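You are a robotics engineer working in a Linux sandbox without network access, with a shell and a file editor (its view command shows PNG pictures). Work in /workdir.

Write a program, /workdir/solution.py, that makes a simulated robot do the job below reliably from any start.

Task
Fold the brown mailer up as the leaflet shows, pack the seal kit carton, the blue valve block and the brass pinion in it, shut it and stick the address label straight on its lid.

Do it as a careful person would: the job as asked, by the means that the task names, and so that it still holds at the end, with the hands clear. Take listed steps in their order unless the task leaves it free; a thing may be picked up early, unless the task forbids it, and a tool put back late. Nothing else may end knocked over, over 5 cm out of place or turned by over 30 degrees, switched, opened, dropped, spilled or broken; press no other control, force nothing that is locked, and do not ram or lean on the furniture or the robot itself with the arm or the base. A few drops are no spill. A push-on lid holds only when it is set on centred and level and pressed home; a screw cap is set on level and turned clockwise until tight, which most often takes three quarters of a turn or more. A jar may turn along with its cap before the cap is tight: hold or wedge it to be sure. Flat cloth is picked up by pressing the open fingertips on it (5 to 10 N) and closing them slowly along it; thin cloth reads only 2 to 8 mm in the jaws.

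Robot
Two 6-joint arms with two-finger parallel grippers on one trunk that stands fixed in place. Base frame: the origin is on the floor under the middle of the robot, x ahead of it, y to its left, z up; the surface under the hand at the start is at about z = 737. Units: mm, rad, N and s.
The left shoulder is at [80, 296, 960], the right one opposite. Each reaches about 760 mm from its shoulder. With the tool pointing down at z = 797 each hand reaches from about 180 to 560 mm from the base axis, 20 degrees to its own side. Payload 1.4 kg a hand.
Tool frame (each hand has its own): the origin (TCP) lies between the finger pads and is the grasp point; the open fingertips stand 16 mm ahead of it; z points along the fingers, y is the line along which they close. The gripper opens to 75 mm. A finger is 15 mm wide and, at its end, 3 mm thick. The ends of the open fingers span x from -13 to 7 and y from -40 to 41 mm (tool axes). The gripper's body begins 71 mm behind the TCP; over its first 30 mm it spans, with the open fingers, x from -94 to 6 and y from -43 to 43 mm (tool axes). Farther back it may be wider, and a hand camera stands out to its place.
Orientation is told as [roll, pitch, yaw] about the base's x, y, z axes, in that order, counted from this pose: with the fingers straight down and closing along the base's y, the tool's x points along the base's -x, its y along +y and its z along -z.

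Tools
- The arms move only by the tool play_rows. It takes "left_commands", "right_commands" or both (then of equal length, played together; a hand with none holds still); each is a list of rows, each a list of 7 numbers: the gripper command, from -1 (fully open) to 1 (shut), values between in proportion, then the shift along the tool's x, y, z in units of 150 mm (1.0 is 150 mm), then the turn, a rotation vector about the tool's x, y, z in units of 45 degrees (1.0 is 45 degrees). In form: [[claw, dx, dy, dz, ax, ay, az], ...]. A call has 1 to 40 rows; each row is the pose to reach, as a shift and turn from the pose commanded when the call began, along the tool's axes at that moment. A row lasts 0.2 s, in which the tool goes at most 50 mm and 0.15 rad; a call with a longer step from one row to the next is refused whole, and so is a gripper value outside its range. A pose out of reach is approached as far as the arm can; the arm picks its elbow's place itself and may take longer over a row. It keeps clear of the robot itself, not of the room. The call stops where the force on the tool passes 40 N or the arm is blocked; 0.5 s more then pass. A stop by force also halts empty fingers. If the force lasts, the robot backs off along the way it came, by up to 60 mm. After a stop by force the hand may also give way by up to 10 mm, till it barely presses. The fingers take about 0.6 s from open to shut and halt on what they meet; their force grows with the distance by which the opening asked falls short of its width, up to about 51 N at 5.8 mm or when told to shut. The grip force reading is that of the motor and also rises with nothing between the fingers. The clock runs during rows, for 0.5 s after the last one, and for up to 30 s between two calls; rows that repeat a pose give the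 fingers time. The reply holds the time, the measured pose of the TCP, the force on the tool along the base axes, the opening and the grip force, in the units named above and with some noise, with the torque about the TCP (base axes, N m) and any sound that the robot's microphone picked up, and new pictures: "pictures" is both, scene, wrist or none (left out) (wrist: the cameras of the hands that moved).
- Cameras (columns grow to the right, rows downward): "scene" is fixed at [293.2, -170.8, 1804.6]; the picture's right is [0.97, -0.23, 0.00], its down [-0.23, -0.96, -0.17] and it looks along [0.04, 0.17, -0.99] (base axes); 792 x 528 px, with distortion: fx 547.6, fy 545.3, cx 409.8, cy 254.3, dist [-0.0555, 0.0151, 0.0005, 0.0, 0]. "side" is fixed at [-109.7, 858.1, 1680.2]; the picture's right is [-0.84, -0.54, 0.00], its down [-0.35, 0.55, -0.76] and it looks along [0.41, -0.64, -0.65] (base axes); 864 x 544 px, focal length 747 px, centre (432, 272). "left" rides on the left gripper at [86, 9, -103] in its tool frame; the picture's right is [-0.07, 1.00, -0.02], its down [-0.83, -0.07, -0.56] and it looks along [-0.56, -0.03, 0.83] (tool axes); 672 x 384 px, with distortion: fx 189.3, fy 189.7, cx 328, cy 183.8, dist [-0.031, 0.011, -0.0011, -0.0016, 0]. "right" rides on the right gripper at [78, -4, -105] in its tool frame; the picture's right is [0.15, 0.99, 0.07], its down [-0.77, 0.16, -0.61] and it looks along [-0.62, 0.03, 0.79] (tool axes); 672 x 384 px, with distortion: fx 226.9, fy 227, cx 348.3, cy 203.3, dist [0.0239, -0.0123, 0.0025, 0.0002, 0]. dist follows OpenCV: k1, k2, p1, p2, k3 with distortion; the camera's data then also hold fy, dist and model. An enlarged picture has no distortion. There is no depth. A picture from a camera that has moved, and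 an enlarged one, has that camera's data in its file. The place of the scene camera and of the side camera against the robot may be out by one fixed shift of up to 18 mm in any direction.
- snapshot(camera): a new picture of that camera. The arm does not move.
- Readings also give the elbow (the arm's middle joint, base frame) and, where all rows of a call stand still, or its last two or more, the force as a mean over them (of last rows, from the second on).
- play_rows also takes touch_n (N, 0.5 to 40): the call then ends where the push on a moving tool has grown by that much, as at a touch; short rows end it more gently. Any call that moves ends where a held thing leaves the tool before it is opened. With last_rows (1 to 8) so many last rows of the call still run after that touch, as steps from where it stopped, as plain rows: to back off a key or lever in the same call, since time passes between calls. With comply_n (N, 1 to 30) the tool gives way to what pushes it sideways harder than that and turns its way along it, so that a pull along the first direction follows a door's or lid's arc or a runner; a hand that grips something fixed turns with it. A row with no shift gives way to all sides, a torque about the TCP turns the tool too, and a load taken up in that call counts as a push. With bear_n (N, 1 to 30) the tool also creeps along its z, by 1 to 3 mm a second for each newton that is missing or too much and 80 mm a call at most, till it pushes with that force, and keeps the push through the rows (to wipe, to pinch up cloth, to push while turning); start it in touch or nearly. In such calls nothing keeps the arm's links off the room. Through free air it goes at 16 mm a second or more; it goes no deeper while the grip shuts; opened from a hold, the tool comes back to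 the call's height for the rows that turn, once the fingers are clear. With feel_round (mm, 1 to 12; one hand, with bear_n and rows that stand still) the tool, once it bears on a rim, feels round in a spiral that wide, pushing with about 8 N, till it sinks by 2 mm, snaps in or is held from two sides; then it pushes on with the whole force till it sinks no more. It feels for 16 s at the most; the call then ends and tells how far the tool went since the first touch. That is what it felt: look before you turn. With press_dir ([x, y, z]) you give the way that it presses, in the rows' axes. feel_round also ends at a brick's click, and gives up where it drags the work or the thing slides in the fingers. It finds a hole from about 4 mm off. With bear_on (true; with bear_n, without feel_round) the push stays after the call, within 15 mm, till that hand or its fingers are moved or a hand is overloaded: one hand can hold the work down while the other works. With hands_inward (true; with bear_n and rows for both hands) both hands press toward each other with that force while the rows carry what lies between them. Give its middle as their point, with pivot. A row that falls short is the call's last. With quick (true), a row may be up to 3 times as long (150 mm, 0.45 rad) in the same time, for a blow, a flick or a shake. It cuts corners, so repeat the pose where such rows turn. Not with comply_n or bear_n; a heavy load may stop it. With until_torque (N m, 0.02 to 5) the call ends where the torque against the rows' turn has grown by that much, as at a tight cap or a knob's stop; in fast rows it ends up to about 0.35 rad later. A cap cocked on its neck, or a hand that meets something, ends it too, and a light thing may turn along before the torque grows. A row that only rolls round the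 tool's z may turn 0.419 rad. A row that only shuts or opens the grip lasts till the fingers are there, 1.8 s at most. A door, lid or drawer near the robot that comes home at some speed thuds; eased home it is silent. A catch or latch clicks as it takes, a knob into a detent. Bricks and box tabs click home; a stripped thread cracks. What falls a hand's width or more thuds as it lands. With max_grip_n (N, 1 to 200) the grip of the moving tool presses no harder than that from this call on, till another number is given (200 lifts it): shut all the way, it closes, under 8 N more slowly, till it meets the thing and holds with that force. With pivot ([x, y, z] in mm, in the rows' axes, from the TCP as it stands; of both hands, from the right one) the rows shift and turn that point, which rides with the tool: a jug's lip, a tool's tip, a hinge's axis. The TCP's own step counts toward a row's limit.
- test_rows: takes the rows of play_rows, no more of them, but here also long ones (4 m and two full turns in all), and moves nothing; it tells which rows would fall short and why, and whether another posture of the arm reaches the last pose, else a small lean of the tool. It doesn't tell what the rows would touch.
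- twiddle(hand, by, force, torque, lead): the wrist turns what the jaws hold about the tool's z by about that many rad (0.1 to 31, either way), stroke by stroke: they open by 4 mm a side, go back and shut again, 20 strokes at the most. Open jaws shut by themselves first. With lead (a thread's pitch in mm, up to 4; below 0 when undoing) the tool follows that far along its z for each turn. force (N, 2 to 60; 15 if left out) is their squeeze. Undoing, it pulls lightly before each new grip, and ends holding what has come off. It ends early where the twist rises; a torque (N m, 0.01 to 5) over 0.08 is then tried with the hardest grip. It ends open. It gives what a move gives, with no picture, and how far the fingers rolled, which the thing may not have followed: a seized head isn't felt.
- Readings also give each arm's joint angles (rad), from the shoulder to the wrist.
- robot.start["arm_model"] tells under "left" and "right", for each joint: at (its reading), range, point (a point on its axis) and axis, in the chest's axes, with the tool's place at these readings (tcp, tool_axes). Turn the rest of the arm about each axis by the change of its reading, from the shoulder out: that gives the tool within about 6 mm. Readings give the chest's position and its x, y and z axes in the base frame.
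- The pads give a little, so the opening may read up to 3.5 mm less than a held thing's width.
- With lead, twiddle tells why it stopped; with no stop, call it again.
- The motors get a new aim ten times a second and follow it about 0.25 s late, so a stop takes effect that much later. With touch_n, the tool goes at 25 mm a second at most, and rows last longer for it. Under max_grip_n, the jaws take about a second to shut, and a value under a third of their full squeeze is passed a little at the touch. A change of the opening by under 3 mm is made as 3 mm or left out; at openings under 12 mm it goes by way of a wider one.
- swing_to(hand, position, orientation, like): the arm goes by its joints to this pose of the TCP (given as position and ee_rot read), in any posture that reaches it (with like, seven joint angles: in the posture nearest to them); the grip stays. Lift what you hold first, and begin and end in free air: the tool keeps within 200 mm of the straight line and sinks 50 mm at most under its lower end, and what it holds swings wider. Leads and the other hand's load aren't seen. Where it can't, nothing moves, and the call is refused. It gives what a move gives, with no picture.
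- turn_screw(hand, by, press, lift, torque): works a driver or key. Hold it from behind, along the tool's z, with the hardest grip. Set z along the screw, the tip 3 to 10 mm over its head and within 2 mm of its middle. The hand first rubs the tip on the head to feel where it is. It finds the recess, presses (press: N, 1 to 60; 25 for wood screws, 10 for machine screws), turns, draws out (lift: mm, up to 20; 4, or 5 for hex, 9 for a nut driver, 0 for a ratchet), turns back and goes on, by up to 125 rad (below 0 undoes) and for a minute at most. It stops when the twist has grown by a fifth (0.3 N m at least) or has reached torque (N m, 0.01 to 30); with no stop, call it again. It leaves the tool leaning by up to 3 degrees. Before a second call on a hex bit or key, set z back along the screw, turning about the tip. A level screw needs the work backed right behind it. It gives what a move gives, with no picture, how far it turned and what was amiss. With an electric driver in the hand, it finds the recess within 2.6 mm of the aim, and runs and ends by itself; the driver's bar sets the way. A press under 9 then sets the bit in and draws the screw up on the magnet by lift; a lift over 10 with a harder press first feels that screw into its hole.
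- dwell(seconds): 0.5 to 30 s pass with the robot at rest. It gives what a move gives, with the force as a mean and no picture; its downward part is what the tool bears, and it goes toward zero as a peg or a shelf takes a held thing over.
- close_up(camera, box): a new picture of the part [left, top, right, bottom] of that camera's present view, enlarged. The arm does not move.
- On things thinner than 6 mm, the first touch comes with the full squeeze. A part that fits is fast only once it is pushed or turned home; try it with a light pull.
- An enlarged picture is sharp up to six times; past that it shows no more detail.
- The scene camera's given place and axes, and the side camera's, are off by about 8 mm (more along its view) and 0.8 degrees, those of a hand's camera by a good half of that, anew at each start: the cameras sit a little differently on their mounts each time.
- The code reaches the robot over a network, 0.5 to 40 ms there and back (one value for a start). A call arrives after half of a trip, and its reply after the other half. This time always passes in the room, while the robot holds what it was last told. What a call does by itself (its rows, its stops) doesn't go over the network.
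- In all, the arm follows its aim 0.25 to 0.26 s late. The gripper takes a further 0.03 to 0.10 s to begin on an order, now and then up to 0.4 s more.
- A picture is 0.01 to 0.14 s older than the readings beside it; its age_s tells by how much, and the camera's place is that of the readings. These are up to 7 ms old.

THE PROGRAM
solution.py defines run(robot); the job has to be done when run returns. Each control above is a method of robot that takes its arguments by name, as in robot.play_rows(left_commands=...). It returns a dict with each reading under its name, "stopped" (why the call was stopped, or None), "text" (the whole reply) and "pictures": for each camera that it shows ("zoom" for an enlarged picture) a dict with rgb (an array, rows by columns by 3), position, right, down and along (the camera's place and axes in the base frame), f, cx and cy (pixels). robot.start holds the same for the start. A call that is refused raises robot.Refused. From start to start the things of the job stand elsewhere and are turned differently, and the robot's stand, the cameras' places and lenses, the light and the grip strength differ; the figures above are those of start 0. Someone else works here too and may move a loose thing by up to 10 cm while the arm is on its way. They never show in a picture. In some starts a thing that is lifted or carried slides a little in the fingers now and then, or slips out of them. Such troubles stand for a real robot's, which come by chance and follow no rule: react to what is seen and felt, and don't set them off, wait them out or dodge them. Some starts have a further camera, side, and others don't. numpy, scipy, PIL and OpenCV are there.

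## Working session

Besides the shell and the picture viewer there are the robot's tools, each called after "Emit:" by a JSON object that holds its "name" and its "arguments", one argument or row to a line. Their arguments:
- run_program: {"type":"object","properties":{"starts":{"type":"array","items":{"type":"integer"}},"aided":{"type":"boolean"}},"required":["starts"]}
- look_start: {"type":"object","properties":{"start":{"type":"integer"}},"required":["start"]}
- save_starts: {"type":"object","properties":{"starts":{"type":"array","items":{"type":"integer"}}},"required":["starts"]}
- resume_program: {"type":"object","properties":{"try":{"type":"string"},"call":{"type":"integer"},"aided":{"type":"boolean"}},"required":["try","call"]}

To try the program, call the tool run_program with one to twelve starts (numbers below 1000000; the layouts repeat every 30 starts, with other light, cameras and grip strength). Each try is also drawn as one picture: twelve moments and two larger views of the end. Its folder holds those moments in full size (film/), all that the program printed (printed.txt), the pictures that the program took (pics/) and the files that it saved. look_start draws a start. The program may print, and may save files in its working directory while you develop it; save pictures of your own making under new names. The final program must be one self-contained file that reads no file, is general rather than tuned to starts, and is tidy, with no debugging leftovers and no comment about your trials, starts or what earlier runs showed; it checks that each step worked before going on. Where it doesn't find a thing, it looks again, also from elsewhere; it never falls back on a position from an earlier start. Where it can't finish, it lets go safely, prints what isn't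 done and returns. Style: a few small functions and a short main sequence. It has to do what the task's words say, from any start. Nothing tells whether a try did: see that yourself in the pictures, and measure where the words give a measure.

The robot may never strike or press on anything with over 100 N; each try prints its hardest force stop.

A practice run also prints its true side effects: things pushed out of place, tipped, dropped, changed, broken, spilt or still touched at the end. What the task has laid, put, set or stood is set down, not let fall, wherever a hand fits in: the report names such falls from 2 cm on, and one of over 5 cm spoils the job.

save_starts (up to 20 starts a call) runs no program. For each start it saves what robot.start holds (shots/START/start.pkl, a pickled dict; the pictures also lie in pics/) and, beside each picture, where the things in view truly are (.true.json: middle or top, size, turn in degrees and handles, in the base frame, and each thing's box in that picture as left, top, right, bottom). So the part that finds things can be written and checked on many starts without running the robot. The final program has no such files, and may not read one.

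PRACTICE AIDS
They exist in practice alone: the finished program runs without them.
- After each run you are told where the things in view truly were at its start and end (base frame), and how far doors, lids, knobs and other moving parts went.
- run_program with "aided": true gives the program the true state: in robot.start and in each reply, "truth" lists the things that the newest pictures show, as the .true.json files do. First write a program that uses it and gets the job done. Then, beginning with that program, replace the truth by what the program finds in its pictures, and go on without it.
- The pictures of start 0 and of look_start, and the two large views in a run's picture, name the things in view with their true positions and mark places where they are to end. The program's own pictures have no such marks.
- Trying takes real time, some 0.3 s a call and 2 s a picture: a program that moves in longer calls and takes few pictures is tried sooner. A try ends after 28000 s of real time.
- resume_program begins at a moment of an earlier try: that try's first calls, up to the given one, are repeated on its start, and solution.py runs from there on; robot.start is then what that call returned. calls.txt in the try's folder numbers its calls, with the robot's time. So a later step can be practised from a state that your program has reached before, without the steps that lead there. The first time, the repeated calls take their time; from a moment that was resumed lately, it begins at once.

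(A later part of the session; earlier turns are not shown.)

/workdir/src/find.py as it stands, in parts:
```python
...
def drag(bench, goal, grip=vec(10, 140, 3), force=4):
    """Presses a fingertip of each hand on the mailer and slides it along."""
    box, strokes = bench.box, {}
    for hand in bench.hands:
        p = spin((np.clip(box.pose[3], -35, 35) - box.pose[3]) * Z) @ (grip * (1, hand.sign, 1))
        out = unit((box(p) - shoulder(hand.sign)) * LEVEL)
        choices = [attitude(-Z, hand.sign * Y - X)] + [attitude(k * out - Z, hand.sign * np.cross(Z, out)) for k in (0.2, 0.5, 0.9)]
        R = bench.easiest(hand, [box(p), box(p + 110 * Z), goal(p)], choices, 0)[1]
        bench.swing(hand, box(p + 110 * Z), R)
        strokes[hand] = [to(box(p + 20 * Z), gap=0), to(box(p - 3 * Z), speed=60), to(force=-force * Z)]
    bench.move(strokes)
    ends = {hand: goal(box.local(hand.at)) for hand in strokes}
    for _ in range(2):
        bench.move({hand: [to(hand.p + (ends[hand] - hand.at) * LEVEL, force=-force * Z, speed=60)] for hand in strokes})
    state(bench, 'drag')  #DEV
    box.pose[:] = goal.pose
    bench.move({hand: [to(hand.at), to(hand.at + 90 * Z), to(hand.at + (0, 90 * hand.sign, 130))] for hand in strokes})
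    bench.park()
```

```bash
cd /workdir && cat src/fold.py src/pack.py
```

```text
# ---------------------------------------------------------------- folding

def finger(R, gap, side):
    """From the middle between the fingertips to the one on this side."""
    return R[:, 1] * np.sign(R[:, 1] @ side) * gap / 2


def hold_down(bench, hand, x, y, R=attitude((0, -0.6, -1), Y), gap=60):
    p = vec(x, y, 3)
    if hand.push.any():
        bench.work(hand, to(bench.where(hand)), to(bench.where(hand) + 20 * Z))
    else:
        bench.reach(hand, p + 130 * Z, R)
    bench.work(hand, to(p + 20 * Z, R, gap), to(p - 2 * Z, speed=60), to(p, force=-18 * Z))
    state(bench, 'hold')  #DEV


def let_go(bench, hand, gap=None):
    p, back = bench.where(hand), -hand.R[:, 2] @ bench.box.R * (1, hand.sign, 1)
    bench.work(hand, to(p), to(gap=gap, wait=0.4), to(p + 50 * back + 50 * Z), to((-40, 230, 170)))


def lift_edge(bench, hand, crease, out, length, R, angle, push=7):
    """Presses one finger's pad against the cut edge of a flap that lies flat and carries it up round its crease."""
    pivot = crease - finger(R, 50, out)
    beside = pivot + (length + 8) * out
    bench.reach(hand, beside + 110 * Z, R)
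    bench.work(hand, to(beside + 25 * Z, R, 50), to(beside - 3 * Z, speed=60), to(force=-4 * Z))
    bench.work(hand, to(pivot + length * out - 3 * Z, force=-7 * out - 2.5 * Z, speed=30))
    state(bench, 'edge')  #DEV
    length = min(length, (bench.where(hand) - pivot) @ out)
    bench.work(hand, *(to(pivot + length * toward(out, Z, a), force=-push * toward(out, Z, a - 20), speed=80)
                       for a in np.arange(angle, 5, -12)[::-1]))
    state(bench, 'lift')  #DEV


def ear_grip(end, wall, ear, slant, along=44, out=38):
    """The pose for pinching an ear at the front (-1) or back (1) end, with its wall and itself folded that far."""
    up, inward = toward(end * X, Z, wall), toward(Z, -end * X, wall)
    way = toward(Y, inward, ear)
    return vec(66.5 * end, 105, 1.5) + along * up + out * way, attitude(-toward(way, up, slant), -end * up)


def raise_front(bench):
    hand = bench.left
    hold_down(bench, bench.right, -25, 70)
    lift_edge(bench, hand, vec(-95, 105, 0), Y, 61.6, attitude((0.05, -0.2, -1), -X), 42)
    bench.work(hand, to(bench.where(hand)), to((-100, 165, 50)))
    state(bench, 'rel')  #DEV
    R = ear_grip(-1, 0, 38, 4)[1]
    bench.work(hand, to((-110, 185, 38), R, 24), to((-110, 152, 15), speed=60), to(*ear_grip(-1, 0, 36, 4), speed=40), to(gap=0, wait=0.6))
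    state(bench, 'pinch')  #DEV
    bench.work(hand, *(to(*ear_grip(-1, a, 43, 4)) for a in (10, 20, 30)), to(wait=1))
    state(bench, 'up'); shot(bench, 'up')  #DEV
    bench.work(hand, to(*ear_grip(-1, 16, 38, 4)), to(gap=24, wait=0.4), to(*ear_grip(-1, 16, 38, 4, out=85)))
    R = attitude((0, -0.3, -1), -X)
    bench.work(hand, to((-110, 155, 60), R, 0), to((-112, 156, 3), speed=80), to(force=-4 * Z, wait=2))
    state(bench, 'flat')  #DEV
    bench.work(hand, to((-110, 156, 90)), to((-40, 230, 170)))
    let_go(bench, bench.right)
    bench.box.folded(14, "front")


def bend_front(bench):
    hand, crease, R = bench.left, vec(-66.5, 55, 0), attitude((0.1, -0.25, -1), Y)
    hold_down(bench, bench.right, 25, -20, attitude((0, -0.8, -1), -X), 0)
    lift_edge(bench, hand, crease, -X, 69, R, 60)
    R, pivot = attitude((0.12, -0.6, -1), Y), crease - finger(R, 20, -X) + 8 * Y
    for a, f in (80, 4), (95, 6), (110, 6.5), (125, 6), (140, 5), (152, 4):
        bench.work(hand, to(pivot + 53 * toward(-X, Z, a) + 3 * Z, R, 20, force=f * toward(Z, X, a), speed=70))
        state(bench, a)  #DEV
    bench.work(hand, to(wait=3))
    state(bench, 'over'); shot(bench, 'over')  #DEV
    bench.work(hand, *(to(pivot + 58 * toward(-X, Z, a)) for a in (130, 105, 80)), to(pivot + (-10, 0, 130)), to((-40, 230, 170)))
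    let_go(bench, bench.right)
    bench.box.folded(81, "front")


def fold_front_ear(bench, side):
    """One finger swings the ear in and squeezes it toward the wall, which the other finger backs."""
    hand = getattr(bench, side)
    R, hinge, other = attitude((0.1, -0.45, -1), Y), (-66.5, 105, 1.5) + 45 * toward(-X, Z, 83), bench.other(hand)
    bench.reach(other, hinge + (0, -10, 80), R)
    bench.work(other, to(gap=40), to(hinge - 45 * Y, speed=80), to(gap=0, wait=0.6), to(force=-15 * Z))
    state(bench, 'hold')  #DEV

    def straddle(angle, behind):
        inner = 38 * toward(Y, X, angle) - 3 * toward(X, -Y, angle)
        return to(hinge + (inner[0] - behind) / 2 * X + inner[1] * Y, R, max(inner[0] + behind, 0), speed=60)

    bench.reach(hand, hinge + (-14, 40, 80), R)
    bench.work(hand, to(gap=0), to(hinge + (-14, 40, 0)))
    for a, b in (20, 14), (50, 14), (75, 14), (95, 14), (120, 10), (145, 4), (160, 2):
        bench.work(hand, straddle(a, b))
        state(bench, a)  #DEV
    bench.work(hand, to(wait=2), straddle(130, 8), straddle(100, 12), straddle(75, 12), to(hinge + (12, 15, 80)), to((-40, 230, 170)))
    let_go(bench, other, 30)
    bench.box.folded(85, side + " front ear")


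def fold_back_ear(bench, side):
    hand, crease, R = getattr(bench, side), vec(90, 105, 0), attitude((0.08, -0.2, -1), -X)
    hold_down(bench, bench.other(hand), 30, 55)
    lift_edge(bench, hand, crease, Y, 61.6, R, 60)
    for a in (85, 110, 130, 148, 160):
        bench.work(hand, to(crease - finger(R, 16, Y) + 46 * toward(Y, Z, a) + 3 * Z, gap=16, force=1.5 * toward(Z, -Y, a), speed=70))
        state(bench, a)  #DEV
    bench.work(hand, to(wait=2), *(to(crease - finger(R, 16, Y) + 48 * toward(Y, Z, a)) for a in (135, 110, 80)), to(crease + 130 * Z), to((-40, 230, 170)))
    let_go(bench, bench.other(hand))
    bench.box.folded(85, side + " back ear")


def raise_back(bench):
    """The hands swing the back wall up by its ears, one after the other; the right one keeps hold."""
    for hand, first, last, slant in (bench.left, 0, 36, -5), (bench.right, 36, 87, 42):
        p, R = ear_grip(1, first, 88, slant, 38, 38)
        bench.reach(hand, p + 80 * Z, attitude((0.2, 0, -1), -X))
        bench.work(hand, to(p + 45 * Z, R, 36), to(p, speed=80), to(gap=0, wait=0.6), to(force=-6 * Z))
        state(bench, 'pinch')  #DEV
        if first:
            let_go(bench, bench.left, 30)
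        bench.work(hand, *(to(*ear_grip(1, wall, 88, slant, 38, 38), force=-6 * Z) for wall in np.linspace(first, last, 5)))
        state(bench, last)  #DEV
    bench.box.folded(88, "back")


def leaning(ahead, inward):
    """Tool axes with the camera toward the robot and the fingers pointing down, ahead and inward by these degrees."""
    return spin(-inward * X) @ spin(-ahead * Y) @ DOWN


def tip_box(bench, hand, degrees):
    """The hand that holds one side rocks the box on that side's lower edge, which raises the other side."""
    edge, turn = bench.box(0, 110 * hand.sign, 0), spin(-hand.sign * degrees * bench.box.R[:, 0])
    bench.go(hand, to(edge + turn @ (hand.p - edge), turn @ hand.R, force=hand.push * Z))
    state(bench, 'tip')  #DEV


def roll_side(bench, hand):
    """The outer finger brings the flap up and over the ears; then it backs the wall while the inner one rolls it in."""
    def astride(inner, outer):
        (y, z), (wide, rise) = np.add(inner, outer) / 2, np.subtract(outer, inner)
        return to((25, y, z), leaning(36, np.degrees(np.arctan2(-rise, wide))), np.hypot(wide, rise), -2.5 * Z, 60)

    foot, ridge, R = vec(0, 108.3, 0), vec(10, 104, 74), leaning(32, 17)
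    tip_box(bench, bench.other(hand), 6)
    lift_edge(bench, hand, foot, Y, 150, leaning(3, 18), 32, 5)
    tip_box(bench, bench.other(hand), -6)
    bench.work(hand, *(to(foot + r * toward(Y, Z, a) - finger(R, 50, Y), R) for r, a in ((138, 52), (132, 70), (128, 86))),
               *(to(ridge + 46 * toward(Y, Z, a) - finger(R, gap, Y), R, gap, 2.5 * toward(Z, -Y, a), 60)
                 for a, gap in ((110, 50), (135, 50), (160, 50), (175, 50), (175, 0))))
    state(bench, 'level')  #DEV
    tips = [((75, 103), (76, 103)), ((78, 105), (152, 96)), ((75, 102), (138, 62)), ((58, 94), (106, 62)),
            ((52, 74), (106, 58)), ((56, 52), (108, 48)), ((68, 36), (110, 36)), ((83, 22), (111, 22))]
    bench.work(hand, *(astride(*pair) for pair in tips))
    state(bench, 'in')  #DEV


def press_tabs(bench, hand):
    """Squeezes the rolled wall shut and leans the palm on its ridge till both tabs click."""
    p = vec(28, 105, 20)
    bench.heard, hand.contact = "", vec(8, 0, -82)
    for force in 22, 28, 33, 33:
        bench.work(hand, to(p + 12 * Z, leaning(39, 0), 0, wait=0.6), max_grip_n=200)
        state(bench, 'sq')  #DEV
        bench.work(hand, to(gap=14), to(p, gap=0, wait=0.6), to(p, force=-force * Z, speed=30, wait=0.6), max_grip_n=5)
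        state(bench, force)  #DEV
        if bench.heard.count("click") > 1:
            break
    bench.work(hand, to(p), max_grip_n=200)
    hand.contact = 0 * X


def hold_wall(bench):
    hand = bench.left
    bench.reach(hand, vec(0, 105, 130), leaning(39, 0))
    bench.work(hand, to(gap=40), to((28, 105, 22), speed=80), to(gap=0, wait=0.6))
    state(bench, 'wall')  #DEV


def finish_side(bench, hand):
    roll_side(bench, hand)
    press_tabs(bench, hand)
    for each in bench.other(hand), hand:
        let_go(bench, each, 30)
    bench.box.folded(90, *(f"{hand.side} {panel}" for panel in ("outer", "top", "inner", "front ear", "back ear")))
    bench.box.folded(88, "front")
    bench.box.folded(0.1, "lid")


def first_side(bench):
    raise_back(bench)
    finish_side(bench, bench.left)


def second_side(bench):
    hold_wall(bench)
    bench.go(bench.left, to(force=-10 * Z))
    finish_side(bench, bench.right)


def shift(bench, goal):
    """Slides the tray to another place by its left wall."""
    hand = bench.left
    hold_wall(bench)
    p, R = bench.box.local(hand.at), bench.box.R.T @ hand.axes
    bench.box.pose[:] = goal.pose
    bench.go(hand, to(goal(p), goal.R @ R, speed=60))
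    bench.settle(hand)
    let_go(bench, hand, 30)


# ---------------------------------------------------------------- the parts

# Width between the jaws, grip force, and the y and heading of the part's place in the box.
PARTS = {"carton": (46, 8, -44, 0), "block": (32, 25, 49, 0), "pinion": (35, 25, 6, -80)}
LEAN = 30


def best_grip(bench, name, leans, blocks):
    place, heading = bench.parts[name]
    turns = range(0, 360, 20 if name == "pinion" else 180)
    grips = [spin((heading + turn) * Z) @ leaning(lean, 0) for lean in leans for turn in turns]
    return bench.easiest(bench.left, [place, place + 110 * Z], grips, 75, 30, blocks)


def upright(pose):
    """The block that the tray takes with its lid up."""
    return pose[:3], pose[3], (72, 160, 275)


def holds(bench, name):
    return abs(bench.left.width - PARTS[name][0]) < 9


def pick(bench, name, leans, blocks=()):
    """Looks at a part from close by and, if it still lies as it did, takes it. Tells whether the hand has it."""
    hand, (place, heading), (width, force, *_) = bench.left, bench.parts[name], PARTS[name]
    R = best_grip(bench, name, leans, blocks)[1]
    bench.swing(hand, place + 110 * Z, R)
    bench.go(hand, to(place + 70 * Z, gap=75))
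    view = bench.view(hand)
    score, *seen = spot(view, name, place, 340, 340)
    spotted(bench, name, score, *seen, -1); keep(bench, view)  #DEV
    bench.parts[name] = now, turn = seen if score > 0.3 else seek(bench, name)
    turn = (turn - heading + 90) % 180 - 90
    if score <= 0.3 or np.linalg.norm(now - place) > 15 or abs(turn) > 12:
        return False
    bench.go(hand, to(now + 30 * Z, spin(turn * Z) @ R, width + 24), to(now + 2 * Z, speed=60))
    bench.go(hand, to(gap=0, wait=1), max_grip_n=force)
    state(bench, 'grip')  #DEV
    bench.go(hand, to(now + 40 * Z, speed=80))
    if not holds(bench, name):
        bench.go(hand, to(now + 2 * Z, speed=60))
        release(bench)
    return hand.gap == 0


def release(bench):
    hand = bench.left
    state(bench, 'down')  #DEV
    bench.go(hand, to(gap=min(hand.width + 9, 75), wait=0.6), to(hand.p + 25 * Z, speed=60), to(hand.p + 110 * Z), max_grip_n=200)


def distance_to(points, places):
    return cKDTree(np.vstack(points)[:, :2]).query(places[..., :2])[0]


def footprint(outline, pose):
    return Mailer(*pose)(np.vstack([outline * k for k in (1, 0.75, 0.5, 0.25)]))


def clearance(bench, places):
    """How far places are from wherever the mailer will come; it may pass more closely than it may lie."""
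    lying, passing, pose = [], [], bench.box.pose
    for need in bench.plan.values():
        *between, last = (footprint(need.outline, p) for p in np.linspace(pose, need.place, 7)[1:])
        lying, passing, pose = lying + [last], passing + between, need.place
    return np.minimum(distance_to(lying, places), distance_to(passing, places) + 30)


def draw_near(bench, name):
    """Presses a fingertip on a part that is beyond the hand's grasp, and draws it in."""
    hand, top = bench.left, bench.parts[name][0] + 16 * Z
    out, mailer = unit((top - shoulder(1)) * LEVEL), footprint(next(iter(bench.plan.values())).outline, bench.box.pose)
    others = [mailer] + [place for other, (place, _) in bench.parts.items() if other != name]
    ways = {a: top - np.linspace(30, 140)[:, None] * (spin(a * Z) @ out) for a in range(-60, 61, 10)}
    end = ways[max(ways, key=lambda a: distance_to(others, ways[a]).clip(0, 60).mean() - abs(a) / 8)][-1]
    choices = [attitude(toward(-Z, out, lean), np.cross(Z, out)) for lean in range(20, 66, 5)]
    bench.swing(hand, top + 70 * Z - 60 * out, bench.easiest(hand, [top, top + 30 * Z], choices, 0, 8)[1])
    bench.go(hand, to(top + 25 * Z, gap=0), to(top - 2 * Z, speed=50), to(force=-3 * Z))
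    state(bench, 'press'); shot(bench, 'far', bench.box.local(top), 150)  #DEV
    bench.go(hand, to(end - 2 * Z, force=-3 * Z, speed=60))
    state(bench, 'drawn')  #DEV
    bench.go(hand, to(hand.at), to(hand.at + 100 * Z))
    bench.parts[name] = seek(bench, name)


def set_aside(bench, name, blocks):
    """Moves a part to a free place within easy reach."""
    hand, leans = bench.left, (LEAN, 15, 0, 40, -12)
    if best_grip(bench, name, leans, blocks)[0] < 4:
        return draw_near(bench, name)
    if not pick(bench, name, leans, blocks):
        return
    places = TABLE[::2, ::2].reshape(-1, 3) + bench.box.pose[2] * Z
    others = [place for other, (place, _) in bench.parts.items() if other != name] + [shoulder(1)]
    free = np.min([clearance(bench, places), bench.inland(places) + 15, distance_to(others, places) - 5], axis=0)
    place = places[(free.clip(None, 85) - np.linalg.norm((places - (420, 400, 0)) * LEVEL, axis=1) / 8).argmax()]
    heading = np.degrees(np.arctan2(*(place - shoulder(1))[1::-1]))
    R = spin((heading - np.degrees(np.arctan2(-hand.R[0, 1], hand.R[1, 1]))) * Z) @ hand.R
    log('aside', name, place, heading)  #DEV
    bench.go(hand, to(place + 40 * Z), to(R=R), to(place + Z, speed=60))
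    release(bench)
    bench.parts[name] = place, 0 if name == "pinion" else heading


def clear_parts(bench):
    """Sees to it that the parts lie out of the mailer's way, and can be picked up once it stands."""
    for _ in range(12):
        amiss = [name for name, (place, _) in bench.parts.items() if clearance(bench, place) < 68
                 or best_grip(bench, name, [LEAN], [upright(bench.plan["pack the " + name].place)])[0] < 7]
        if not amiss:
            break
        set_aside(bench, min(amiss, key=lambda name: np.linalg.norm(bench.parts[name][0] - shoulder(1))), [])


def fetch(bench, name):
    """Picks a part up and brings it over the box."""
    hand, (_, _, y, heading), blocks = bench.left, PARTS[name], [upright(bench.box.pose)]
    for _ in range(8):
        if best_grip(bench, name, [LEAN], blocks)[0] < 2:
            set_aside(bench, name, blocks)
        elif pick(bench, name, [LEAN], blocks):
            bench.work(hand, to((0, 280, 40)), to((0, 200, 40), spin(heading * Z) @ leaning(LEAN, 0)))
            if holds(bench, name):
                return
            release(bench)
            bench.parts[name] = seek(bench, name)
    raise Failed(f"the {name} could not be picked up")


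def stow(bench, name):
    hand, (_, _, y, heading) = bench.left, PARTS[name]
    bench.work(hand, to((0, 180, 100), spin(heading * Z) @ leaning(LEAN, 0)), to((0, y, 100)), to((0, y, 35), speed=100))
    short = bench.settle(hand) @ bench.box.R * LEVEL
    bench.work(hand, to(short + (0, y, 3), speed=50))
    arrived = holds(bench, name)
    release(bench)
    shot(bench, name, cam='left')  #DEV
    bench.work(hand, to((-20, 240, 150)))
    bench.expect(arrived, f"the {name} slipped out of the fingers")
    bench.parts.pop(name, None)
```

```bash
cd /workdir && cat src/shut.py src/label.py src/main.py src/dev.py; cat dry.py off.py
```

```text
# ---------------------------------------------------------------- shutting

HINGE = vec(67.5, 0, 74.5)
SIDEWAYS, AWAY = attitude((0, -1, -0.75), Z), attitude((0.3, -1, -0.75), Z - X)


def on_lid(angle, p, R=SIDEWAYS, gap=None, force=0 * X, speed=70, wait=0):
    """A waypoint that is given from the hinge of the upright lid, and tips with the lid by `angle`."""
    turn = spin(-angle * Y)
    return to(HINGE + turn @ p, turn @ R, gap, force, speed, wait)


def hold_tuck(bench, hand):
    p = vec(0, 65, 140)
    bench.reach(hand, *on_lid(0, p + (0, 90, 60), AWAY)[:2])
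    bench.work(hand, to(gap=50), on_lid(0, p + (0, 30, 20), AWAY), on_lid(0, p, spin(-8 * Y) @ SIDEWAYS), on_lid(10, p, gap=0, wait=0.6),
               to(force=-10 * Z))
    state(bench, 'hold')  #DEV


def fold_wing(bench, hand):
    """Swings a wing right round onto the lid, and keeps the two pinched together."""
    def straddle(angle, radius, behind, force):
        ahead, y, _ = radius * toward(Y, X, angle) - 3 * toward(X, -Y, angle)
        return on_lid(10, vec((behind - ahead) / 2, 97 + y, 88), SIDEWAYS, max(ahead + behind, 0), force * toward(-X, -Y, angle))

    bench.reach(hand, *on_lid(10, vec(20, 220, 130), AWAY)[:2])
    bench.work(hand, to(gap=0), on_lid(10, vec(20, 147, 88)))
    for step in (20, 48, 14, 2.5), (50, 48, 14, 3), (75, 48, 14, 3), (95, 46, 14, 3), (120, 44, 10, 2), (145, 42, 4, 1), (165, 38, 2, 0):
        bench.work(hand, straddle(*step))
        state(bench, step[0])  #DEV
    bench.work(hand, on_lid(10, vec(-2, 61, 88), gap=0, wait=0.6), to(force=-10 * Z))
    state(bench, 'pinch'); shot(bench, 'wing', (30, 0, 130))  #DEV
    leave_lid(bench, bench.other(hand))


def leave_lid(bench, hand):
    p = bench.where(hand)
    bench.work(hand, to(p), to(gap=18, wait=0.4), to(p + (0, 55, 10), speed=50), to((30, 230, 200), AWAY))
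    state(bench, 'left')  #DEV


def tuck_in(bench):
    """The right hand bends the tuck flap round while the left one holds the lid; together they bring it in behind the front wall."""
    holder, hand = bench.left, bench.right

    def pushing(lid, tuck, force):
        along, normal = toward(Z, -X, lid + tuck), toward(-X, -Z, lid + tuck)
        R = attitude((np.interp(lid + tuck, (90, 170), (0.1, 0.6)), -0.6, -1), Y)
        return to(HINGE + 129 * toward(Z, -X, lid) + 52 * along - 3 * normal - 24 * Y, R, 0, force * normal, 70)

    def both(lid, tuck, force):
        push = pushing(lid, tuck, force)
        hold = on_lid(lid - 4, vec(-2, 61, 88), force=-push[3] * X - np.interp(lid, (20, 50), (8, 2)) * Z)
        bench.move({hand: [bench.box.placed(hand.sign, *push)], holder: [bench.box.placed(holder.sign, *hold)]})
        state(bench, (lid, tuck))  #DEV

    p, R = pushing(24, -20, 0)[:2]
    bench.work(holder, on_lid(28, vec(-2, 61, 88), force=-6 * Z))
    bench.reach(hand, p + (0, 120, 20), R)
    bench.work(hand, pushing(24, -20, 0))
    for tuck, force in (0, 2), (12, 5), (25, 6), (40, 6), (55, 6), (70, 6), (85, 6), (100, 6), (112, 6):
        both(32, tuck, force)
    shot(bench, 'tuck', (0, 0, 140))  #DEV
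    for lid in 44, 54, 60, 66:
        both(lid, 112, 5)
    shot(bench, 'in', (0, 0, 110))  #DEV
    both(66, 85, 0)


def press_shut(bench):
    """The right hand takes the lid over from the left one and presses it home."""
    def top(lid):
        return HINGE + 108 * toward(Z, -X, lid) + 2 * Z

    hand = bench.right
    bench.work(hand, to(top(62) + (-55, 0, 20)), to(top(62) + (-20, 0, 40), attitude((0.2, -0.5, -1), Y)), to(top(62) + 15 * Z), to(top(70), force=-5 * Z, speed=50))
    state(bench, 'top')  #DEV
    bench.go(bench.left, to(gap=12,wait=.4), to(R=spin(6 * bench.box.R[:, 1]) @ bench.left.R))
    for step in (-6, 61, 14), (-8, 80, 20), (-10, 100, 24), (-10, 140, 26):
        bench.work(bench.left, on_lid(66, vec(*step[:2], 88), spin((10+step[1]/10)*Y) @ SIDEWAYS, gap=step[2], speed=40))
        state(bench, step)  #DEV
    bench.work(bench.left, to((30, 230, 200), AWAY))
    shot(bench, 'left', (0, 0, 80))  #DEV
    for lid, force in (70, 3), (78, 4), (86, 5), (90, 8), (90, 15), (90, 22):
        bench.work(hand, to(top(lid), force=-force * Z, speed=40))
        state(bench, (lid, force))  #DEV
    shot(bench, 'pressed', (0, 0, 80))  #DEV
    bench.work(hand, to(bench.where(hand)), to(bench.where(hand) + 20 * Z), to((0, 200, 170), wait=2))
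    shot(bench, 'shut', (0, 0, 80))  #DEV


def shut_lid(bench):
    hold_tuck(bench, bench.left)
    for hand in bench.right, bench.left:
        fold_wing(bench, hand)
    tuck_in(bench)
    press_shut(bench)
    bench.box.folded(90, "front", "back", "lid", "tuck", "left wing", "right wing")


# ---------------------------------------------------------------- the label

def label_grip(bench):
    """The pitch of the hand that takes the label, and the side that its camera is on."""
    way = toward(X, Y, bench.label.pose[3])
    grips = [attitude(toward(way, -Z, pitch), side * np.cross(Z, way)) for pitch in range(45, 80, 5) for side in (1, -1)]
    places = bench.label.pose[:3] + np.array([-60 * way, 80 * Z - 70 * way, 80 * Z])
    R = bench.easiest(bench.right, places, grips, 0, 6)[1]
    return np.degrees(np.arcsin(-R[2, 2])), np.sign(R[:, 0] @ np.cross(Z, way))


def peel_label(bench):
    """The near finger bends the overhanging end of the label up against the far one; then the hand peels it off."""
    find_label(bench)
    hand, way, (pitch, side) = bench.right, toward(X, Y, bench.label.pose[3]), label_grip(bench)
    bar, R = bench.label.pose[:3] - 14 * way, attitude(toward(way, -Z, pitch), side * np.cross(Z, way))
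    gap = 20 / np.cos(np.radians(pitch))
    log(pitch, R[:, 0])  #DEV

    def lifting(angle, reach, gap):
        return to(bar + reach * toward(-way, Z, angle) + 14 * R[:, 2] + finger(R, gap, way), R, gap, speed=15)

    start = lifting(0, 48, gap)[0]
    bench.swing(hand, start + 80 * Z - 15 * way, R)
    bench.go(hand, to(gap=gap), to(start - 15 * way, speed=80), to(start, speed=20))
    short = bench.settle(hand)
    state(bench, 'start')  #DEV
    for step in (0, 32, gap), (18, 31, gap), (36, 31, gap), (40, 34, 0):
        p, *rest = lifting(*step)
        bench.go(hand, (p + short, *rest))
        state(bench, step)  #DEV
    bench.go(hand, to(wait=0.6))
    p = hand.p
    for k in 0.3, 0.6, 1, 1.4:
        bench.go(hand, to(p + k * 80 * (way + toward(-way, Z, pitch)), speed=30))
        state(bench, k)  #DEV


def stick_label(bench):
    hand, presser, far = bench.right, bench.left, vec(51, 0, 75)
    R = attitude(toward(X, -Z, 30), Y * label_grip(bench)[1] * hand.sign)
    bench.reach(hand, far + (-60, 0, 90), R)
    bench.work(hand, to(far + 81 * toward(-X, Z, 47) + 8 * Z, speed=50))
    short = bench.settle(hand) @ bench.box.R * (1, hand.sign, 1)
    state(bench, 'over')  #DEV
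    for a, r in (47, 81), (30, 81), (15, 80), (4, 79):
        bench.work(hand, to(far + short + r * toward(-X, Z, a), speed=30))
        state(bench, a)  #DEV
    R = attitude((0, -0.6, -1), Y)
    bench.reach(presser, vec(25, 60, 170), R)
    bench.work(presser, to((25, 0, 95), gap=0), to((25, 0, 75), force=-6 * Z, speed=40))
    state(bench, 'press')  #DEV
    bench.go(hand, to(hand.p + finger(hand.R, 16, Z), gap=16, wait=0.6))
    state(bench, 'open')  #DEV
    for _ in range(3):
        bench.go(hand, to(hand.p - 15 * bench.box.R[:, 0], speed=20))
        state(bench, 'out')  #DEV
    bench.go(hand, to(hand.p + 40 * Z))
    bench.park(hand)
    rub_label(bench)


def rub_label(bench):
    presser = bench.left
    for x in 40, 24, 8, -8, -24, -40:
        bench.work(presser, to(bench.where(presser) + 6 * Z), to((x + 3, 0, 84)), to((x + 3, 0, 74), force=-6 * Z, speed=40, wait=0.2))
        state(bench, x)  #DEV
    bench.work(presser, to((0, 100, 170)))


# ---------------------------------------------------------------- the job

# For each step: how the mailer is slid to its place, what is fetched for it, and the step itself.
STEPS = {
    "raise the front wall": (drag, None, raise_front),
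    "bend the front wall": (drag, None, bend_front),
    **{f"fold the {side} front ear": (drag, None, partial(fold_front_ear, side=side)) for side in ("left", "right")},
    **{f"fold the {side} back ear": (drag, None, partial(fold_back_ear, side=side)) for side in ("right", "left")},
    "roll the left wall": (drag, None, first_side),
    "roll the right wall": (shift, None, second_side),
    **{"pack the " + name: (shift, partial(fetch, name=name), partial(stow, name=name)) for name in PARTS},
    "shut the lid": (shift, None, shut_lid),
    "stick the label on": (partial(drag, grip=vec(0, 85, 75), force=8), peel_label, stick_label)}


def set_up(bench):
    make_plan(bench)
    clear_parts(bench)


def lay_out(bench):
    make_room(bench, next(iter(STEPS)))
    calibrate(bench, bench.box)


def carry_out(bench, name):
    _, get, action = STEPS[name]
    make_room(bench, name)
    if get:
        get(bench)
    action(bench)
    del bench.plan[name]


import time, json, pickle, base64, zlib
np.set_printoptions(precision=1, suppress=True, linewidth=200)
RETRUE = True; TRUTH = {}; LAST = {}; CAMS = {}; NPIC = [0]; CALLS = [0]; REPLY = [None]; SOUNDS = []
def log(*a):
    with open('log.txt', 'a') as f: print(*a, file=f)
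def short(n): return ''.join(w[0] for w in n.replace('brown mailer ', '').split()).upper()
class Spy:
    def __init__(s, robot):
        s.robot, s.start, s.Refused = robot, robot.start, robot.Refused; s.see(robot.start)
    def see(s, r):
        TRUTH.update({t['name']: t for t in r.get('truth', [])})
        if 't' in r: REPLY[0] = r
        SOUNDS.extend(l for l in r.get('text', '').split('\n') if 'sound' in l.lower() or 'click' in l or 'thud' in l)
        return r
    def __getattr__(s, n):
        def call(**k):
            r = getattr(s.robot, n)(**k); CALLS[0] += 1
            return s.see(r)
        return call
def true_box():
    m = TRUTH['brown mailer']
    return Mailer(m['centre'][0], m['centre'][1], m['centre'][2] - 1.5, m['yaw'] + 90)
def state(A, tag=''):
    if isinstance(A, Rehearsal): return
    m = TRUTH.get('brown mailer', {})
    loc = A.box.local if A.box else (lambda p: p)
    f = lambda v: ','.join(f'{x:.0f}' for x in v)
    items = {h.side[0]: f"({f(loc(h.at))} e {f(loc(h.p)-loc(h.at))} w{h.width:.0f} F{','.join(f'{x:.1f}' for x in (h.force@A.box.R if A.box else h.force))} N{np.linalg.norm(REPLY[0][h.side+'_ft_force']):.0f})" for h in A.hands}
    for h in A.hands:
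        if np.abs(h.at - LAST.get(h.side, 0)).max() < 1.5 and np.abs(h.p - LAST.get(h.side + 'p', 0)).max() < .1: del items[h.side[0]]
        else: LAST[h.side] = h.at; LAST[h.side + 'p'] = h.p
    if m:
        now = np.r_[m['centre'], m['yaw'] + 90, m['tilt']]
        if np.abs(now - LAST.get('m', 0)).max() > 1.5: items['box'] = f(now); LAST['m'] = now
    for k in 'carton', 'block', 'pinion', 'label':
        if NAMES[k] in TRUTH:
            t = TRUTH[NAMES[k]]; now = np.r_[t['centre'], t['yaw'], t['tilt']]
            if np.abs(now - LAST.setdefault('@' + k, now)).max() > 1.5: p, h = gauge(now[:3], now[3]); items[k] = f(np.r_[loc(p), h - A.box.pose[3], now[4]]); LAST['@' + k] = now
    items.update({short(n): round(t['now']) for n, t in sorted(TRUTH.items()) if 'now' in t and abs(t['now'] - LAST.get(short(n), 0)) > 1.5})
    log(f"[{tag}] {REPLY[0].get('t'):.0f}", ' '.join(f'{k}={v}' for k, v in items.items()), *SOUNDS); SOUNDS.clear()
    LAST.update(items)
def proj(c, P):
    d = np.atleast_2d(P) - c['position']; z = d @ c['along']
    return np.c_[c['cx'] + c['f'] * (d @ c['right']) / z, c['cy'] + c['f'] * (d @ c['down']) / z]
def shot(A, tag='', p=(0, 0, 60), size=260, cam='side'):
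    if isinstance(A, Rehearsal): return
    p = A.box(p)
    if cam not in A.robot.start['pictures']: cam = 'scene'
    c = A.robot.start['pictures'][cam]; u = proj(c, p)[0]; r = size * c['f'] / ((p - c['position']) @ c['along']); H, W = c['rgb'].shape[:2]
    box = [int(max(0, u[0] - r)), int(max(0, u[1] - r * .63)), int(min(W, u[0] + r)), int(min(H, u[1] + r * .63))]
    rgb = A.robot.snapshot(camera=cam)['pictures'][cam]['rgb'] if cam in ('left', 'right') else A.robot.close_up(camera=cam, box=box)['pictures']['zoom']['rgb']
    save(rgb, tag)
def save(rgb, tag=''):
    im = np.ascontiguousarray(rgb[:, :, ::-1]); NPIC[0] += 1
    cv2.putText(im, tag, (5, 50), 0, 0.9, (0, 0, 255), 2)
    cv2.imwrite(f's{NPIC[0]:02d}.jpg', im)
def overlay(view, thing, tag=''):
    im = view.data['rgb'].copy()
    for c, _ in thing.faces():
        P = np.vstack([np.linspace(a, b, 12) for a, b in zip(c, np.roll(c, -1, 0))])
        cv2.polylines(im, [(view.pixels(P) * 16).astype(np.int32)], True, (255, 0, 0), 1, cv2.LINE_AA, 4)
    save(im, tag)
def freeze(o):
    if isinstance(o, (Mailer, Label, Need)): return ('@' + type(o).__name__, o.__dict__)
    return {k: freeze(v) for k, v in o.items()} if isinstance(o, dict) else o
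def thaw(o):
    if isinstance(o, tuple) and isinstance(o[0], str) and o[0][0] == '@':
        n = object.__new__(globals()[o[0][1:]]); n.__dict__.update(o[1]); return n
    return {k: thaw(v) for k, v in o.items()} if isinstance(o, dict) else o
NAMES = dict(mailer='brown mailer', label='address label', carton='seal kit carton', block='blue valve block', pinion='brass pinion')
GAUGE = []; NK = [0]
def gauge(p, h=0):
    if not GAUGE: return np.array(p, float), h
    T, E = Mailer(*GAUGE[0]), Mailer(*GAUGE[1]); return E(T.local(np.array(p))), h + E.pose[3] - T.pose[3]
def keep(A, *views):
    NK[0] += 1
    if 'DRY' not in globals(): pickle.dump(dict(views=[(v.data, v.hand and v.hand.side, v.reading) for v in views], err={h.side: h.error for h in A.hands}, se=A.scene_error, box=freeze(A.box), truth=TRUTH, gauge=GAUGE, parts=A.parts), open(f'k{NK[0]:02d}.pkl', 'wb'))
def spotted(A, name, score, place, heading, n):
    t = TRUTH.get(NAMES[name]); e = ''
    if t: p, h = gauge(t['centre'], t['yaw']); e = f"err {(place - p)[:2]} {(heading - h + 45) % 90 - 45:.0f}"
    log(f'  {name} {score:.2f} n{n} {place[:2].round()} {heading:.0f} {e}')
def located(A, view, count):
    e = ''
    if TRUTH: T = true_box(); e = f"err {(A.box.pose - np.append(*gauge(T.pose[:3], T.pose[3])))[[0, 1, 3]]}"
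    log(f'  loc k{NK[0]} n{count} {A.box.pose[[0, 1, 3]].round()} {e}', *(f'{short(k)}={v[0]:.0f}' for k, v in A.box.fold.items() if v % 90)); overlay(view, A.box, f'k{NK[0]}')
def calibrated(A, count, n):
    if TRUTH: GAUGE[:] = true_box().pose, A.box.pose.copy()
    log('  cal', count, n, A.box.pose, TRUTH and GAUGE[1] - GAUGE[0], A.scene_error, *(h.error[:6] for h in A.hands))
def checkpoint(A, name):
    cams = {k: dict(c, rgb=c['rgb'].shape) for k, c in A.robot.start['pictures'].items()}
    rest = freeze({k: v for k, v in A.__dict__.items() if k not in ('robot', 'hands', 'left', 'right', 'heard')})
    open(f'ck_{name}.pkl', 'wb').write(zlib.compress(pickle.dumps(dict(call=CALLS[0], hands=[h.__dict__ for h in A.hands], rest=rest, cams=cams, truth=TRUTH, gauge=GAUGE))))
    log(f'== {name} call {CALLS[0]}')
def run(robot):
    import traceback
    robot = Spy(robot); A = Bench(robot); names = [n for n, _ in STAGES]; first = 0
    if RESUME:
        d = pickle.loads(zlib.decompress(base64.b64decode(RESUME[1]))); first = names.index(RESUME[0]); CALLS[0] = d['call']
        for h, s in zip(A.hands, d['hands']): h.__dict__.update(s)
        A.__dict__.update(thaw(d['rest'])); TRUTH.update(d['truth']); GAUGE[:] = d['gauge']
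        robot.start = dict(robot.start, pictures={k: dict(c, rgb=np.zeros(c['rgb'], np.uint8)) for k, c in d['cams'].items()})
    try:
        for name, step in STAGES[first:]:
            checkpoint(A, name)
            if name == STOP: break
            step(A); state(A, name + ' done')
    except Exception as e:
        log('EXC', repr(e)[:300], [f'{f.name}:{f.lineno}' for f in traceback.extract_tb(e.__traceback__)][1:]); state(A, 'exc')
        log(*[l for l in REPLY[0]['text'].split('\n') if 'reach' in l]); shot(A, 'exc')
STAGES = [('survey', survey), ('setup', set_up), ('layout', lay_out)] + [(k, partial(carry_out, name=n)) for k, n in zip('front bend earL earR bearR bearL rollL rollR carton block pinion shut label'.split(), STEPS)] + [('end', lambda A: (A.park(), shot(A, 'end', (0, 0, 74), 150), shot(A, 'end', (0, 0, 74), 150, 'scene')))]
def wrench(A, h, about):
    q = joints(h.sign, *h.reading); P, W = chain(h.sign, q)
    w = np.linalg.solve(np.c_[np.cross(W, h.reading[0] - P), W], (joints(h.sign, *h.aim) - q) * STIFFNESS)
    return w[:3] @ A.box.R, (w[3:] + np.cross(h.at - A.box(about), w[:3])) @ A.box.R
def tipshot(A, h, tag='', r=70):
    c = A.robot.snapshot(camera=h.side)['pictures'][h.side]; u = proj(c, h.reading[0])[0]
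    save(A.robot.close_up(camera=h.side, box=[int(u[0] - r), int(u[1] - r * .6), int(u[0] + r), int(u[1] + r * .6)])['pictures']['zoom']['rgb'], tag)
"""Kinematic dry run of solution.py against a saved start (no physics): dry.py START [x y heading]"""
import sys,pickle,json,glob,os,runpy,traceback,numpy as np
exec(open('/workdir/geo.py').read())
SG={'left':1,'right':-1}
class Mock:
    class Refused(Exception): pass
    def __init__(s,n,box=None):
        s.start=pickle.load(open(f'/workdir/shots/{n}/start.pkl','rb'))
        s.start['truth']=sum([json.load(open(f))['things'] for f in sorted(glob.glob(f'/workdir/shots/{n}/pics/*.true.json'),key=lambda f:'scene' not in f)],[])
        if box: s.start['truth'][0]['centre'][:2]=box[:2]; s.start['truth'][0]['yaw']=box[2]-90
        s.pose={h:(np.array(s.start[h+'_position']),Rotation.from_euler('xyz',s.start[h+'_ee_rot']).as_matrix()@DOWN) for h in SG}
        s.t=0; s.n=0; s.said={}; s.gap={h:75 for h in SG}; s.z=s.start['truth'][0]['centre'][2]
    def say(s,h,kind,v):
        key=(h,kind,' '.join(f'{f.name}:{f.lineno}' for f in traceback.extract_stack() if 'solution' in f.filename and f.name not in('go','move','work','call','run','swing','reach','play','<lambda>','<listcomp>','<dictcomp>','carry_out','make_room')))
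        s.said[key]=min(v,s.said.get(key,99))
    def check(s,h):
        tip=lambda h:(SG[h],s.pose[h][0]+s.pose[h][1]@TIP,s.pose[h][1])
        l=leeway(*tip(h))
        if l<2:
            q=joints(*tip(h)); s.say(h,'far' if q[2]<26 else f'J{np.minimum(q-JOINT_RANGE[:,0],JOINT_RANGE[:,1]-q).argmin()+1}',l)
        a=arm(*tip(h),s.gap[h]); o='left' if h=='right' else 'right'
        if bodydist(a)<13: s.say(h,'BODY',bodydist(a))
        if np.linalg.norm(s.pose[h][0]-s.pose[o][0])<380:
            d=armdist(a,arm(*tip(o),s.gap[o]))
            if d<16: s.say('','ARMS',d)
    def reply(s):
        r=dict(s.start); r['t']=round(s.t,1); s.n+=1
        for h in SG:
            r[h+'_position']=s.pose[h][0].tolist(); r[h+'_ee_rot']=Rotation.from_matrix(s.pose[h][1]@DOWN).as_euler('xyz').tolist(); r[h+'_grip_width']=s.gap[h]
        r['pictures']=dict(r['pictures'],zoom=r['pictures']['scene']); return r
    def swing_to(s,hand,position,orientation,**k):
        s.pose[hand]=(np.array(position),Rotation.from_euler('xyz',orientation).as_matrix()@DOWN); s.check(hand); s.t+=1.2; return s.reply()
    def play_rows(s,**k):
        p0=dict(s.pose); hs=[h for h in SG if h+'_commands' in k]
        for i in range(len(k[hs[0]+'_commands'])):
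            for h in hs:
                r=np.array(k[h+'_commands'][i]); p,R=p0[h]; new=(p+R@r[1:4]*150,R@spin(r[4:]*45))
                if np.linalg.norm(new[0]-s.pose[h][0])>50: s.say(h,'step',0)
                if Rotation.from_matrix(new[1].T@s.pose[h][1]).magnitude()>.15: s.say(h,'turnstep',0)
                s.pose[h]=new; s.gap[h]=(1-r[0])*37.5
            for h in hs: s.check(h)
            s.t+=.2
        s.t+=.5; return s.reply()
    def __getattr__(s,n): return lambda **k: s.reply()
import tempfile; os.chdir(tempfile.mkdtemp())
G={}; exec(compile(open('/workdir/solution.py').read().replace(os.environ.get('OLD','@@'),os.environ.get('NEW','')),'solution.py','exec'),G)
box=[float(x) for x in sys.argv[2:5]] or list(G.get('WORK',[]))
m=Mock(int(sys.argv[1]),box)
def fakespot(view,name,*a):
    if name in BENCH[0].parts: return (1,*BENCH[0].parts[name])
    t=G['TRUTH'][G['NAMES'][name]]; return 1,vec(*t['centre'][:2],m.z-1.5),(t['yaw']+90*(name in('mailer','label')))*(name!='pinion')
def fakemap(A):
    top=pickle.load(open('/workdir/tops.pkl','rb'))[int(sys.argv[1])%30]; T=G['TABLE']; full=np.zeros(top.shape,np.uint8)
    cv2.fillConvexPoly(full,cv2.convexHull(cv2.findNonZero(top.astype(np.uint8))),1)
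    top=top|(full>0)&((T[...,0]<590)|(abs(T[...,1])>380)); A.free_top=5*(ndimage.distance_transform_edt(top)-ndimage.distance_transform_edt(~top))
_dn=G['draw_near']
def dn(A,name):
    G['seek']=lambda A,n:(A.left.p*LEVEL+(m.z-1.5)*Z,A.parts[n][1]); _dn(A,name); G['log']('drawn',name,A.parts[name])
G.update(RESUME=None,align=lambda *a,**k:9999,match_fingertips=lambda v:0,DRY=True,spot=fakespot,map_table=fakemap,holds=lambda *a:True,draw_near=dn,save=lambda *a:0,overlay=lambda *a:0,checkpoint=lambda *a:0)
G['Bench'].expect=lambda *a:0
_row=G['Hand'].row
def row(h,p,R,gap,force):
    low=arm(h.sign,p,R,gap,45)[:,2].min()-m.z
    if low<19: m.say(h.side,'LOW',low)
    a=arm(h.sign,p,R,gap,45); h.dry=p,R
    for n,(c,nn) in zip(G['PANELS'],BENCH[0].box.faces() if BENCH[0].box else []):
        if c[:,2].max()>m.z+12 and os.environ.get('FACES'):
            near=a[((a>c.min(0)-12)&(a<c.max(0)+12)).all(1)]
            if len(near) and facedist(near,c,nn)<8: m.say(h.side,n,facedist(near,c,nn))
    return _row(h,p,R,gap,force)
BENCH=[]; _init=G['Bench'].__init__
def init(s,r): _init(s,r); BENCH.append(s)
G['Bench'].__init__=init
G['Hand'].at=property(lambda h:h.p)
G['Hand'].row=row
G['run'](m)
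out={}
for k,v in m.said.items(): out.setdefault(k[:2],[]).append(f"{k[2].replace(' ','>')}={round(v)}")
for k,v in out.items(): print('!!',*k,*v[:8])
print('dry: t',round(m.t),'calls',m.n); os.system('grep -E "^(EXC|plan|aside|drawn)" log.txt | tr -s "\n " "; "; echo')
"""offline helpers"""
import pickle,glob,json,sys,os
for n in 'kin motion model vision bench find fold pack shut label'.split():
    if os.path.exists(f'/workdir/src/{n}.py'): exec(compile(open(f'/workdir/src/{n}.py').read(),n,'exec'))
np.set_printoptions(precision=1,suppress=True,linewidth=200)
log=print
def truth(n):
    T={}
    for f in glob.glob(f'/workdir/shots/{n%30}/pics/*.true.json'):
        for t in json.load(open(f))['things']: T[t['name']]=t
    return T
def scenes():
    for d in sorted(glob.glob('/workdir/runs/063*/d.pkl')):
        n=int(d.split('start')[1].split('/')[0]); yield f'p{n}',pickle.load(open(d,'rb'))['pic'],truth(n)
    for n in sorted(map(int,os.listdir("/workdir/shots"))): yield f's{n}',pickle.load(open(f'/workdir/shots/{n}/start.pkl','rb'))['pictures']['scene'],truth(n)
def sheet(ims,cols,out='/workdir/pics/m.png'):
    ims=[np.nan_to_num(i).clip(0,255).astype(np.uint8) for i in ims]
    while len(ims)%cols: ims.append(0*ims[0])
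    cv2.imwrite(out,np.vstack([np.hstack(ims[i:i+cols]) for i in range(0,len(ims),cols)])[:,:,::-1])
```

```bash
cd /workdir && sed -i 's/choices = \[attitude(-Z, hand.sign \* Y - X)\] + /choices = [DOWN, attitude(-Z, hand.sign * Y - X)] + /' src/find.py && ./mk && cp solution.py /tmp/sol_dry.py && (for s in 0 2 8 16; do echo "-- $s"; python3 dry.py $s; done > /tmp/d1.txt 2>&1 & for s in 21 24 18 7; do echo "-- $s"; python3 dry.py $s; done > /tmp/d2.txt 2>&1; wait; cat /tmp/d1.txt /tmp/d2.txt | cut -c1-700)
```

```text
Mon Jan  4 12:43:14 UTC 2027
-- 0
plan 7 [380. 20. 737.5 -10. ] [14.2 13.4 14.2 14.4 14.2 13.2 10. ];plan 4 [400. 80. 737.5 5. ] [15.6 25.7 28.3 29.3];plan 1 [420. 0. 737.5 0. ] [12.8];plan 1 [430. 0. 737.5 15. ] [7.5];aside pinion [420. 400. 737.5] 15.524110996754258;aside block [420. 490. 737.5] 27.82409638425326;
!!  ARMS drag:761=0 drag:763=0 drag:766=1 drag:769=3
dry: t 533 calls 391
-- 2
plan 1 [330. 20. 743.5 -20. ] [7.4];plan 1 [330. -60. 743.5 -30. ] [5.9];plan 4 [320. 0. 743.5 0. ] [7.5 7.5 7.5 7.5];plan 1 [350. 0. 743.5 -10. ] [-4.1];plan 5 [410. 0. 743.5 0. ] [15.8 33.3 38.8 34.9 12.5];plan 1 [420. 60. 743.5 20. ] [7.8];aside pinion [420. 400. 743.5] 15.524110996754258;aside block [420. 490. 743.5] 27.82409638425326;
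!! left BODY first_side:965>finish_side:955>press_tabs:938=3
!!  ARMS drag:761=0 drag:763=0 drag:766=1 drag:769=2
dry: t 576 calls 426
-- 8
plan 1 [400. 200. 739.5 0. ] [9.2];plan 1 [360. 140. 739.5 15. ] [4.5];plan 2 [390. 140. 739.5 20. ] [15.5 17.6];plan 2 [300. 80. 739.5 20. ] [9.5 9.5];plan 1 [340. 160. 739.5 -10. ] [-6.2];plan 6 [430. 20. 739.5 0. ] [ 8.6 27.9 27.9 27.9 9.3 13.6];drawn carton (array([461.5, 458.7, 739.5]), 86.0);aside carton [550. 460. 739.5] 18.08344538304866;EXC KeyError('label') ['carry_out:1328', 'peel_label:1242', 'find_label:687', '<lambda>:58'];
!! right far first_side:964>raise_back:890=0
!! left BODY first_side:965>finish_side:955>press_tabs:938=0 first_side:965>finish_side:955>press_tabs:936=4 first_side:965>finish_side:955>press_tabs:942=4
!! right BODY first_side:965>finish_side:957>let_go:792=10
dry: t 529 calls 385
-- 16
plan 1 [320. 140. 747.5 -15. ] [4.6];plan 1 [320. -20. 747.5 -30. ] [0.7];plan 1 [310. 80. 747.5 5. ] [8.7];plan 3 [310. 20. 747.5 -5. ] [8.7 8.7 8.7];plan 1 [340. 120. 747.5 -10. ] [-6.4];plan 4 [400. 80. 747.5 10. ] [16.8 25.1 25.1 32.3];plan 1 [410. 0. 747.5 0. ] [12.5];plan 1 [430. 80. 747.5 20. ] [7.4];aside block [520. 410. 747.5] 13.448615051686517;
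!! left BODY lay_out:1320>drag:763=11 lay_out:1320>drag:766=11 bend_front:839>lift_edge:800=8 first_side:965>finish_side:955>press_tabs:938=0 first_side:965>finish_side:955>press_tabs:936=5 first_side:965>finish_side:955>press_tabs:942=5
!! right BODY drag:763=6 drag:766=6 bend_front:839>lift_edge:801=8 bend_front:839>lift_edge:804=8 bend_front:842=9
!! left J6 bend_front:846=1 bend_front:847>let_go:792=1
!!  ARMS drag:761=0 drag:763=0 drag:766=2 drag:769=2
dry: t 590 calls 435
-- 21
plan 1 [320. 80. 734.5 -20. ] [2.4];plan 1 [330. 40. 734.5 -20. ] [-5.3];plan 1 [300. 120. 734.5 5. ] [1.8];plan 1 [300. 100. 734.5 -10. ] [-2.7];plan 1 [290. 120. 734.5 20. ] [5.2];plan 1 [290. 120. 734.5 -15. ] [11.3];plan 1 [370. 60. 734.5 -30. ] [-6.7];plan 4 [420. 140. 734.5 15. ] [ 9.1 23. 25.8 28.6];plan 2 [390. 0. 734.5 0. ] [ 4.5 13. ];
!! right BODY lay_out:1320>drag:763=0 lay_out:1320>drag:766=0 drag:763=1 drag:766=5 fold_front_ear:864=0 fold_front_ear:866=0
!! left BODY bend_front:839>lift_edge:800=8 fold_front_ear:864=4 fold_front_ear:866=10 fetch:1107=6
!! left J6 bend_front:846=-2 bend_front:847>let_go:792=-2 fold_front_ear:869>let_go:792=-2
dry: t 592 calls 434
-- 24
plan 1 [340. 80. 740.5 -20. ] [10.];plan 1 [350. 60. 740.5 5. ] [2.2];plan 4 [330. 80. 740.5 0. ] [10.4 11. 9. 10.4];plan 1 [350. 60. 740.5 -10. ] [0.3];plan 4 [390. 140. 740.5 10. ] [15.3 20.5 20.5 20.6];plan 2 [430. 20. 740.5 0. ] [ 9.3 13.4];aside pinion [420. 420. 740.5] 18.43494882292201;
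!! right far lay_out:1320>drag:761=-9 lay_out:1320>drag:763=-9 lay_out:1320>drag:766=-9
!! right J3 lay_out:1320>drag:766=1 peel_label:1253=1 peel_label:1254>settle:242=2
!! right BODY lay_out:1320>drag:766=0 lay_out:1320>drag:769=7
!! left BODY first_side:965>finish_side:955>press_tabs:938=0
dry: t 570 calls 421
-- 18
plan 7 [380. 20. 737.5 -10. ] [18.5 13.4 18.6 18.6 14.3 13.2 10. ];plan 5 [420. 0. 737.5 0. ] [21.6 35.3 41.9 35.8 12.8];plan 1 [430. 0. 737.5 15. ] [7.5];aside block [420. 400. 737.5] 15.524110996754258;aside carton [510. 400. 737.5] 12.528807709151511;
!! left J6 lay_out:1320>drag:769=0
!!  ARMS drag:761=0 drag:763=0 drag:766=1 drag:769=3
dry: t 550 calls 403
-- 7
plan 7 [360. -40. 732.5 -10. ] [8.4 8.4 8.4 7.3 8.4 8.4 6. ];plan 5 [430. 0. 732.5 0. ] [26.6 36.7 45.5 36.3 13.1];plan 1 [430. 0. 732.5 15. ] [8.];drawn carton (array([544.1, 214.4, 732.5]), -86.0);aside carton [420. 400. 732.5] 15.524110996754258;EXC KeyError('label') ['carry_out:1328', 'peel_label:1242', 'find_label:687', '<lambda>:58'];
!! left J6 set_up:1316>clear_parts:1097>set_aside:1085=-2
!!  ARMS drag:761=0 drag:763=0 drag:766=2 drag:769=3
dry: t 488 calls 362
```

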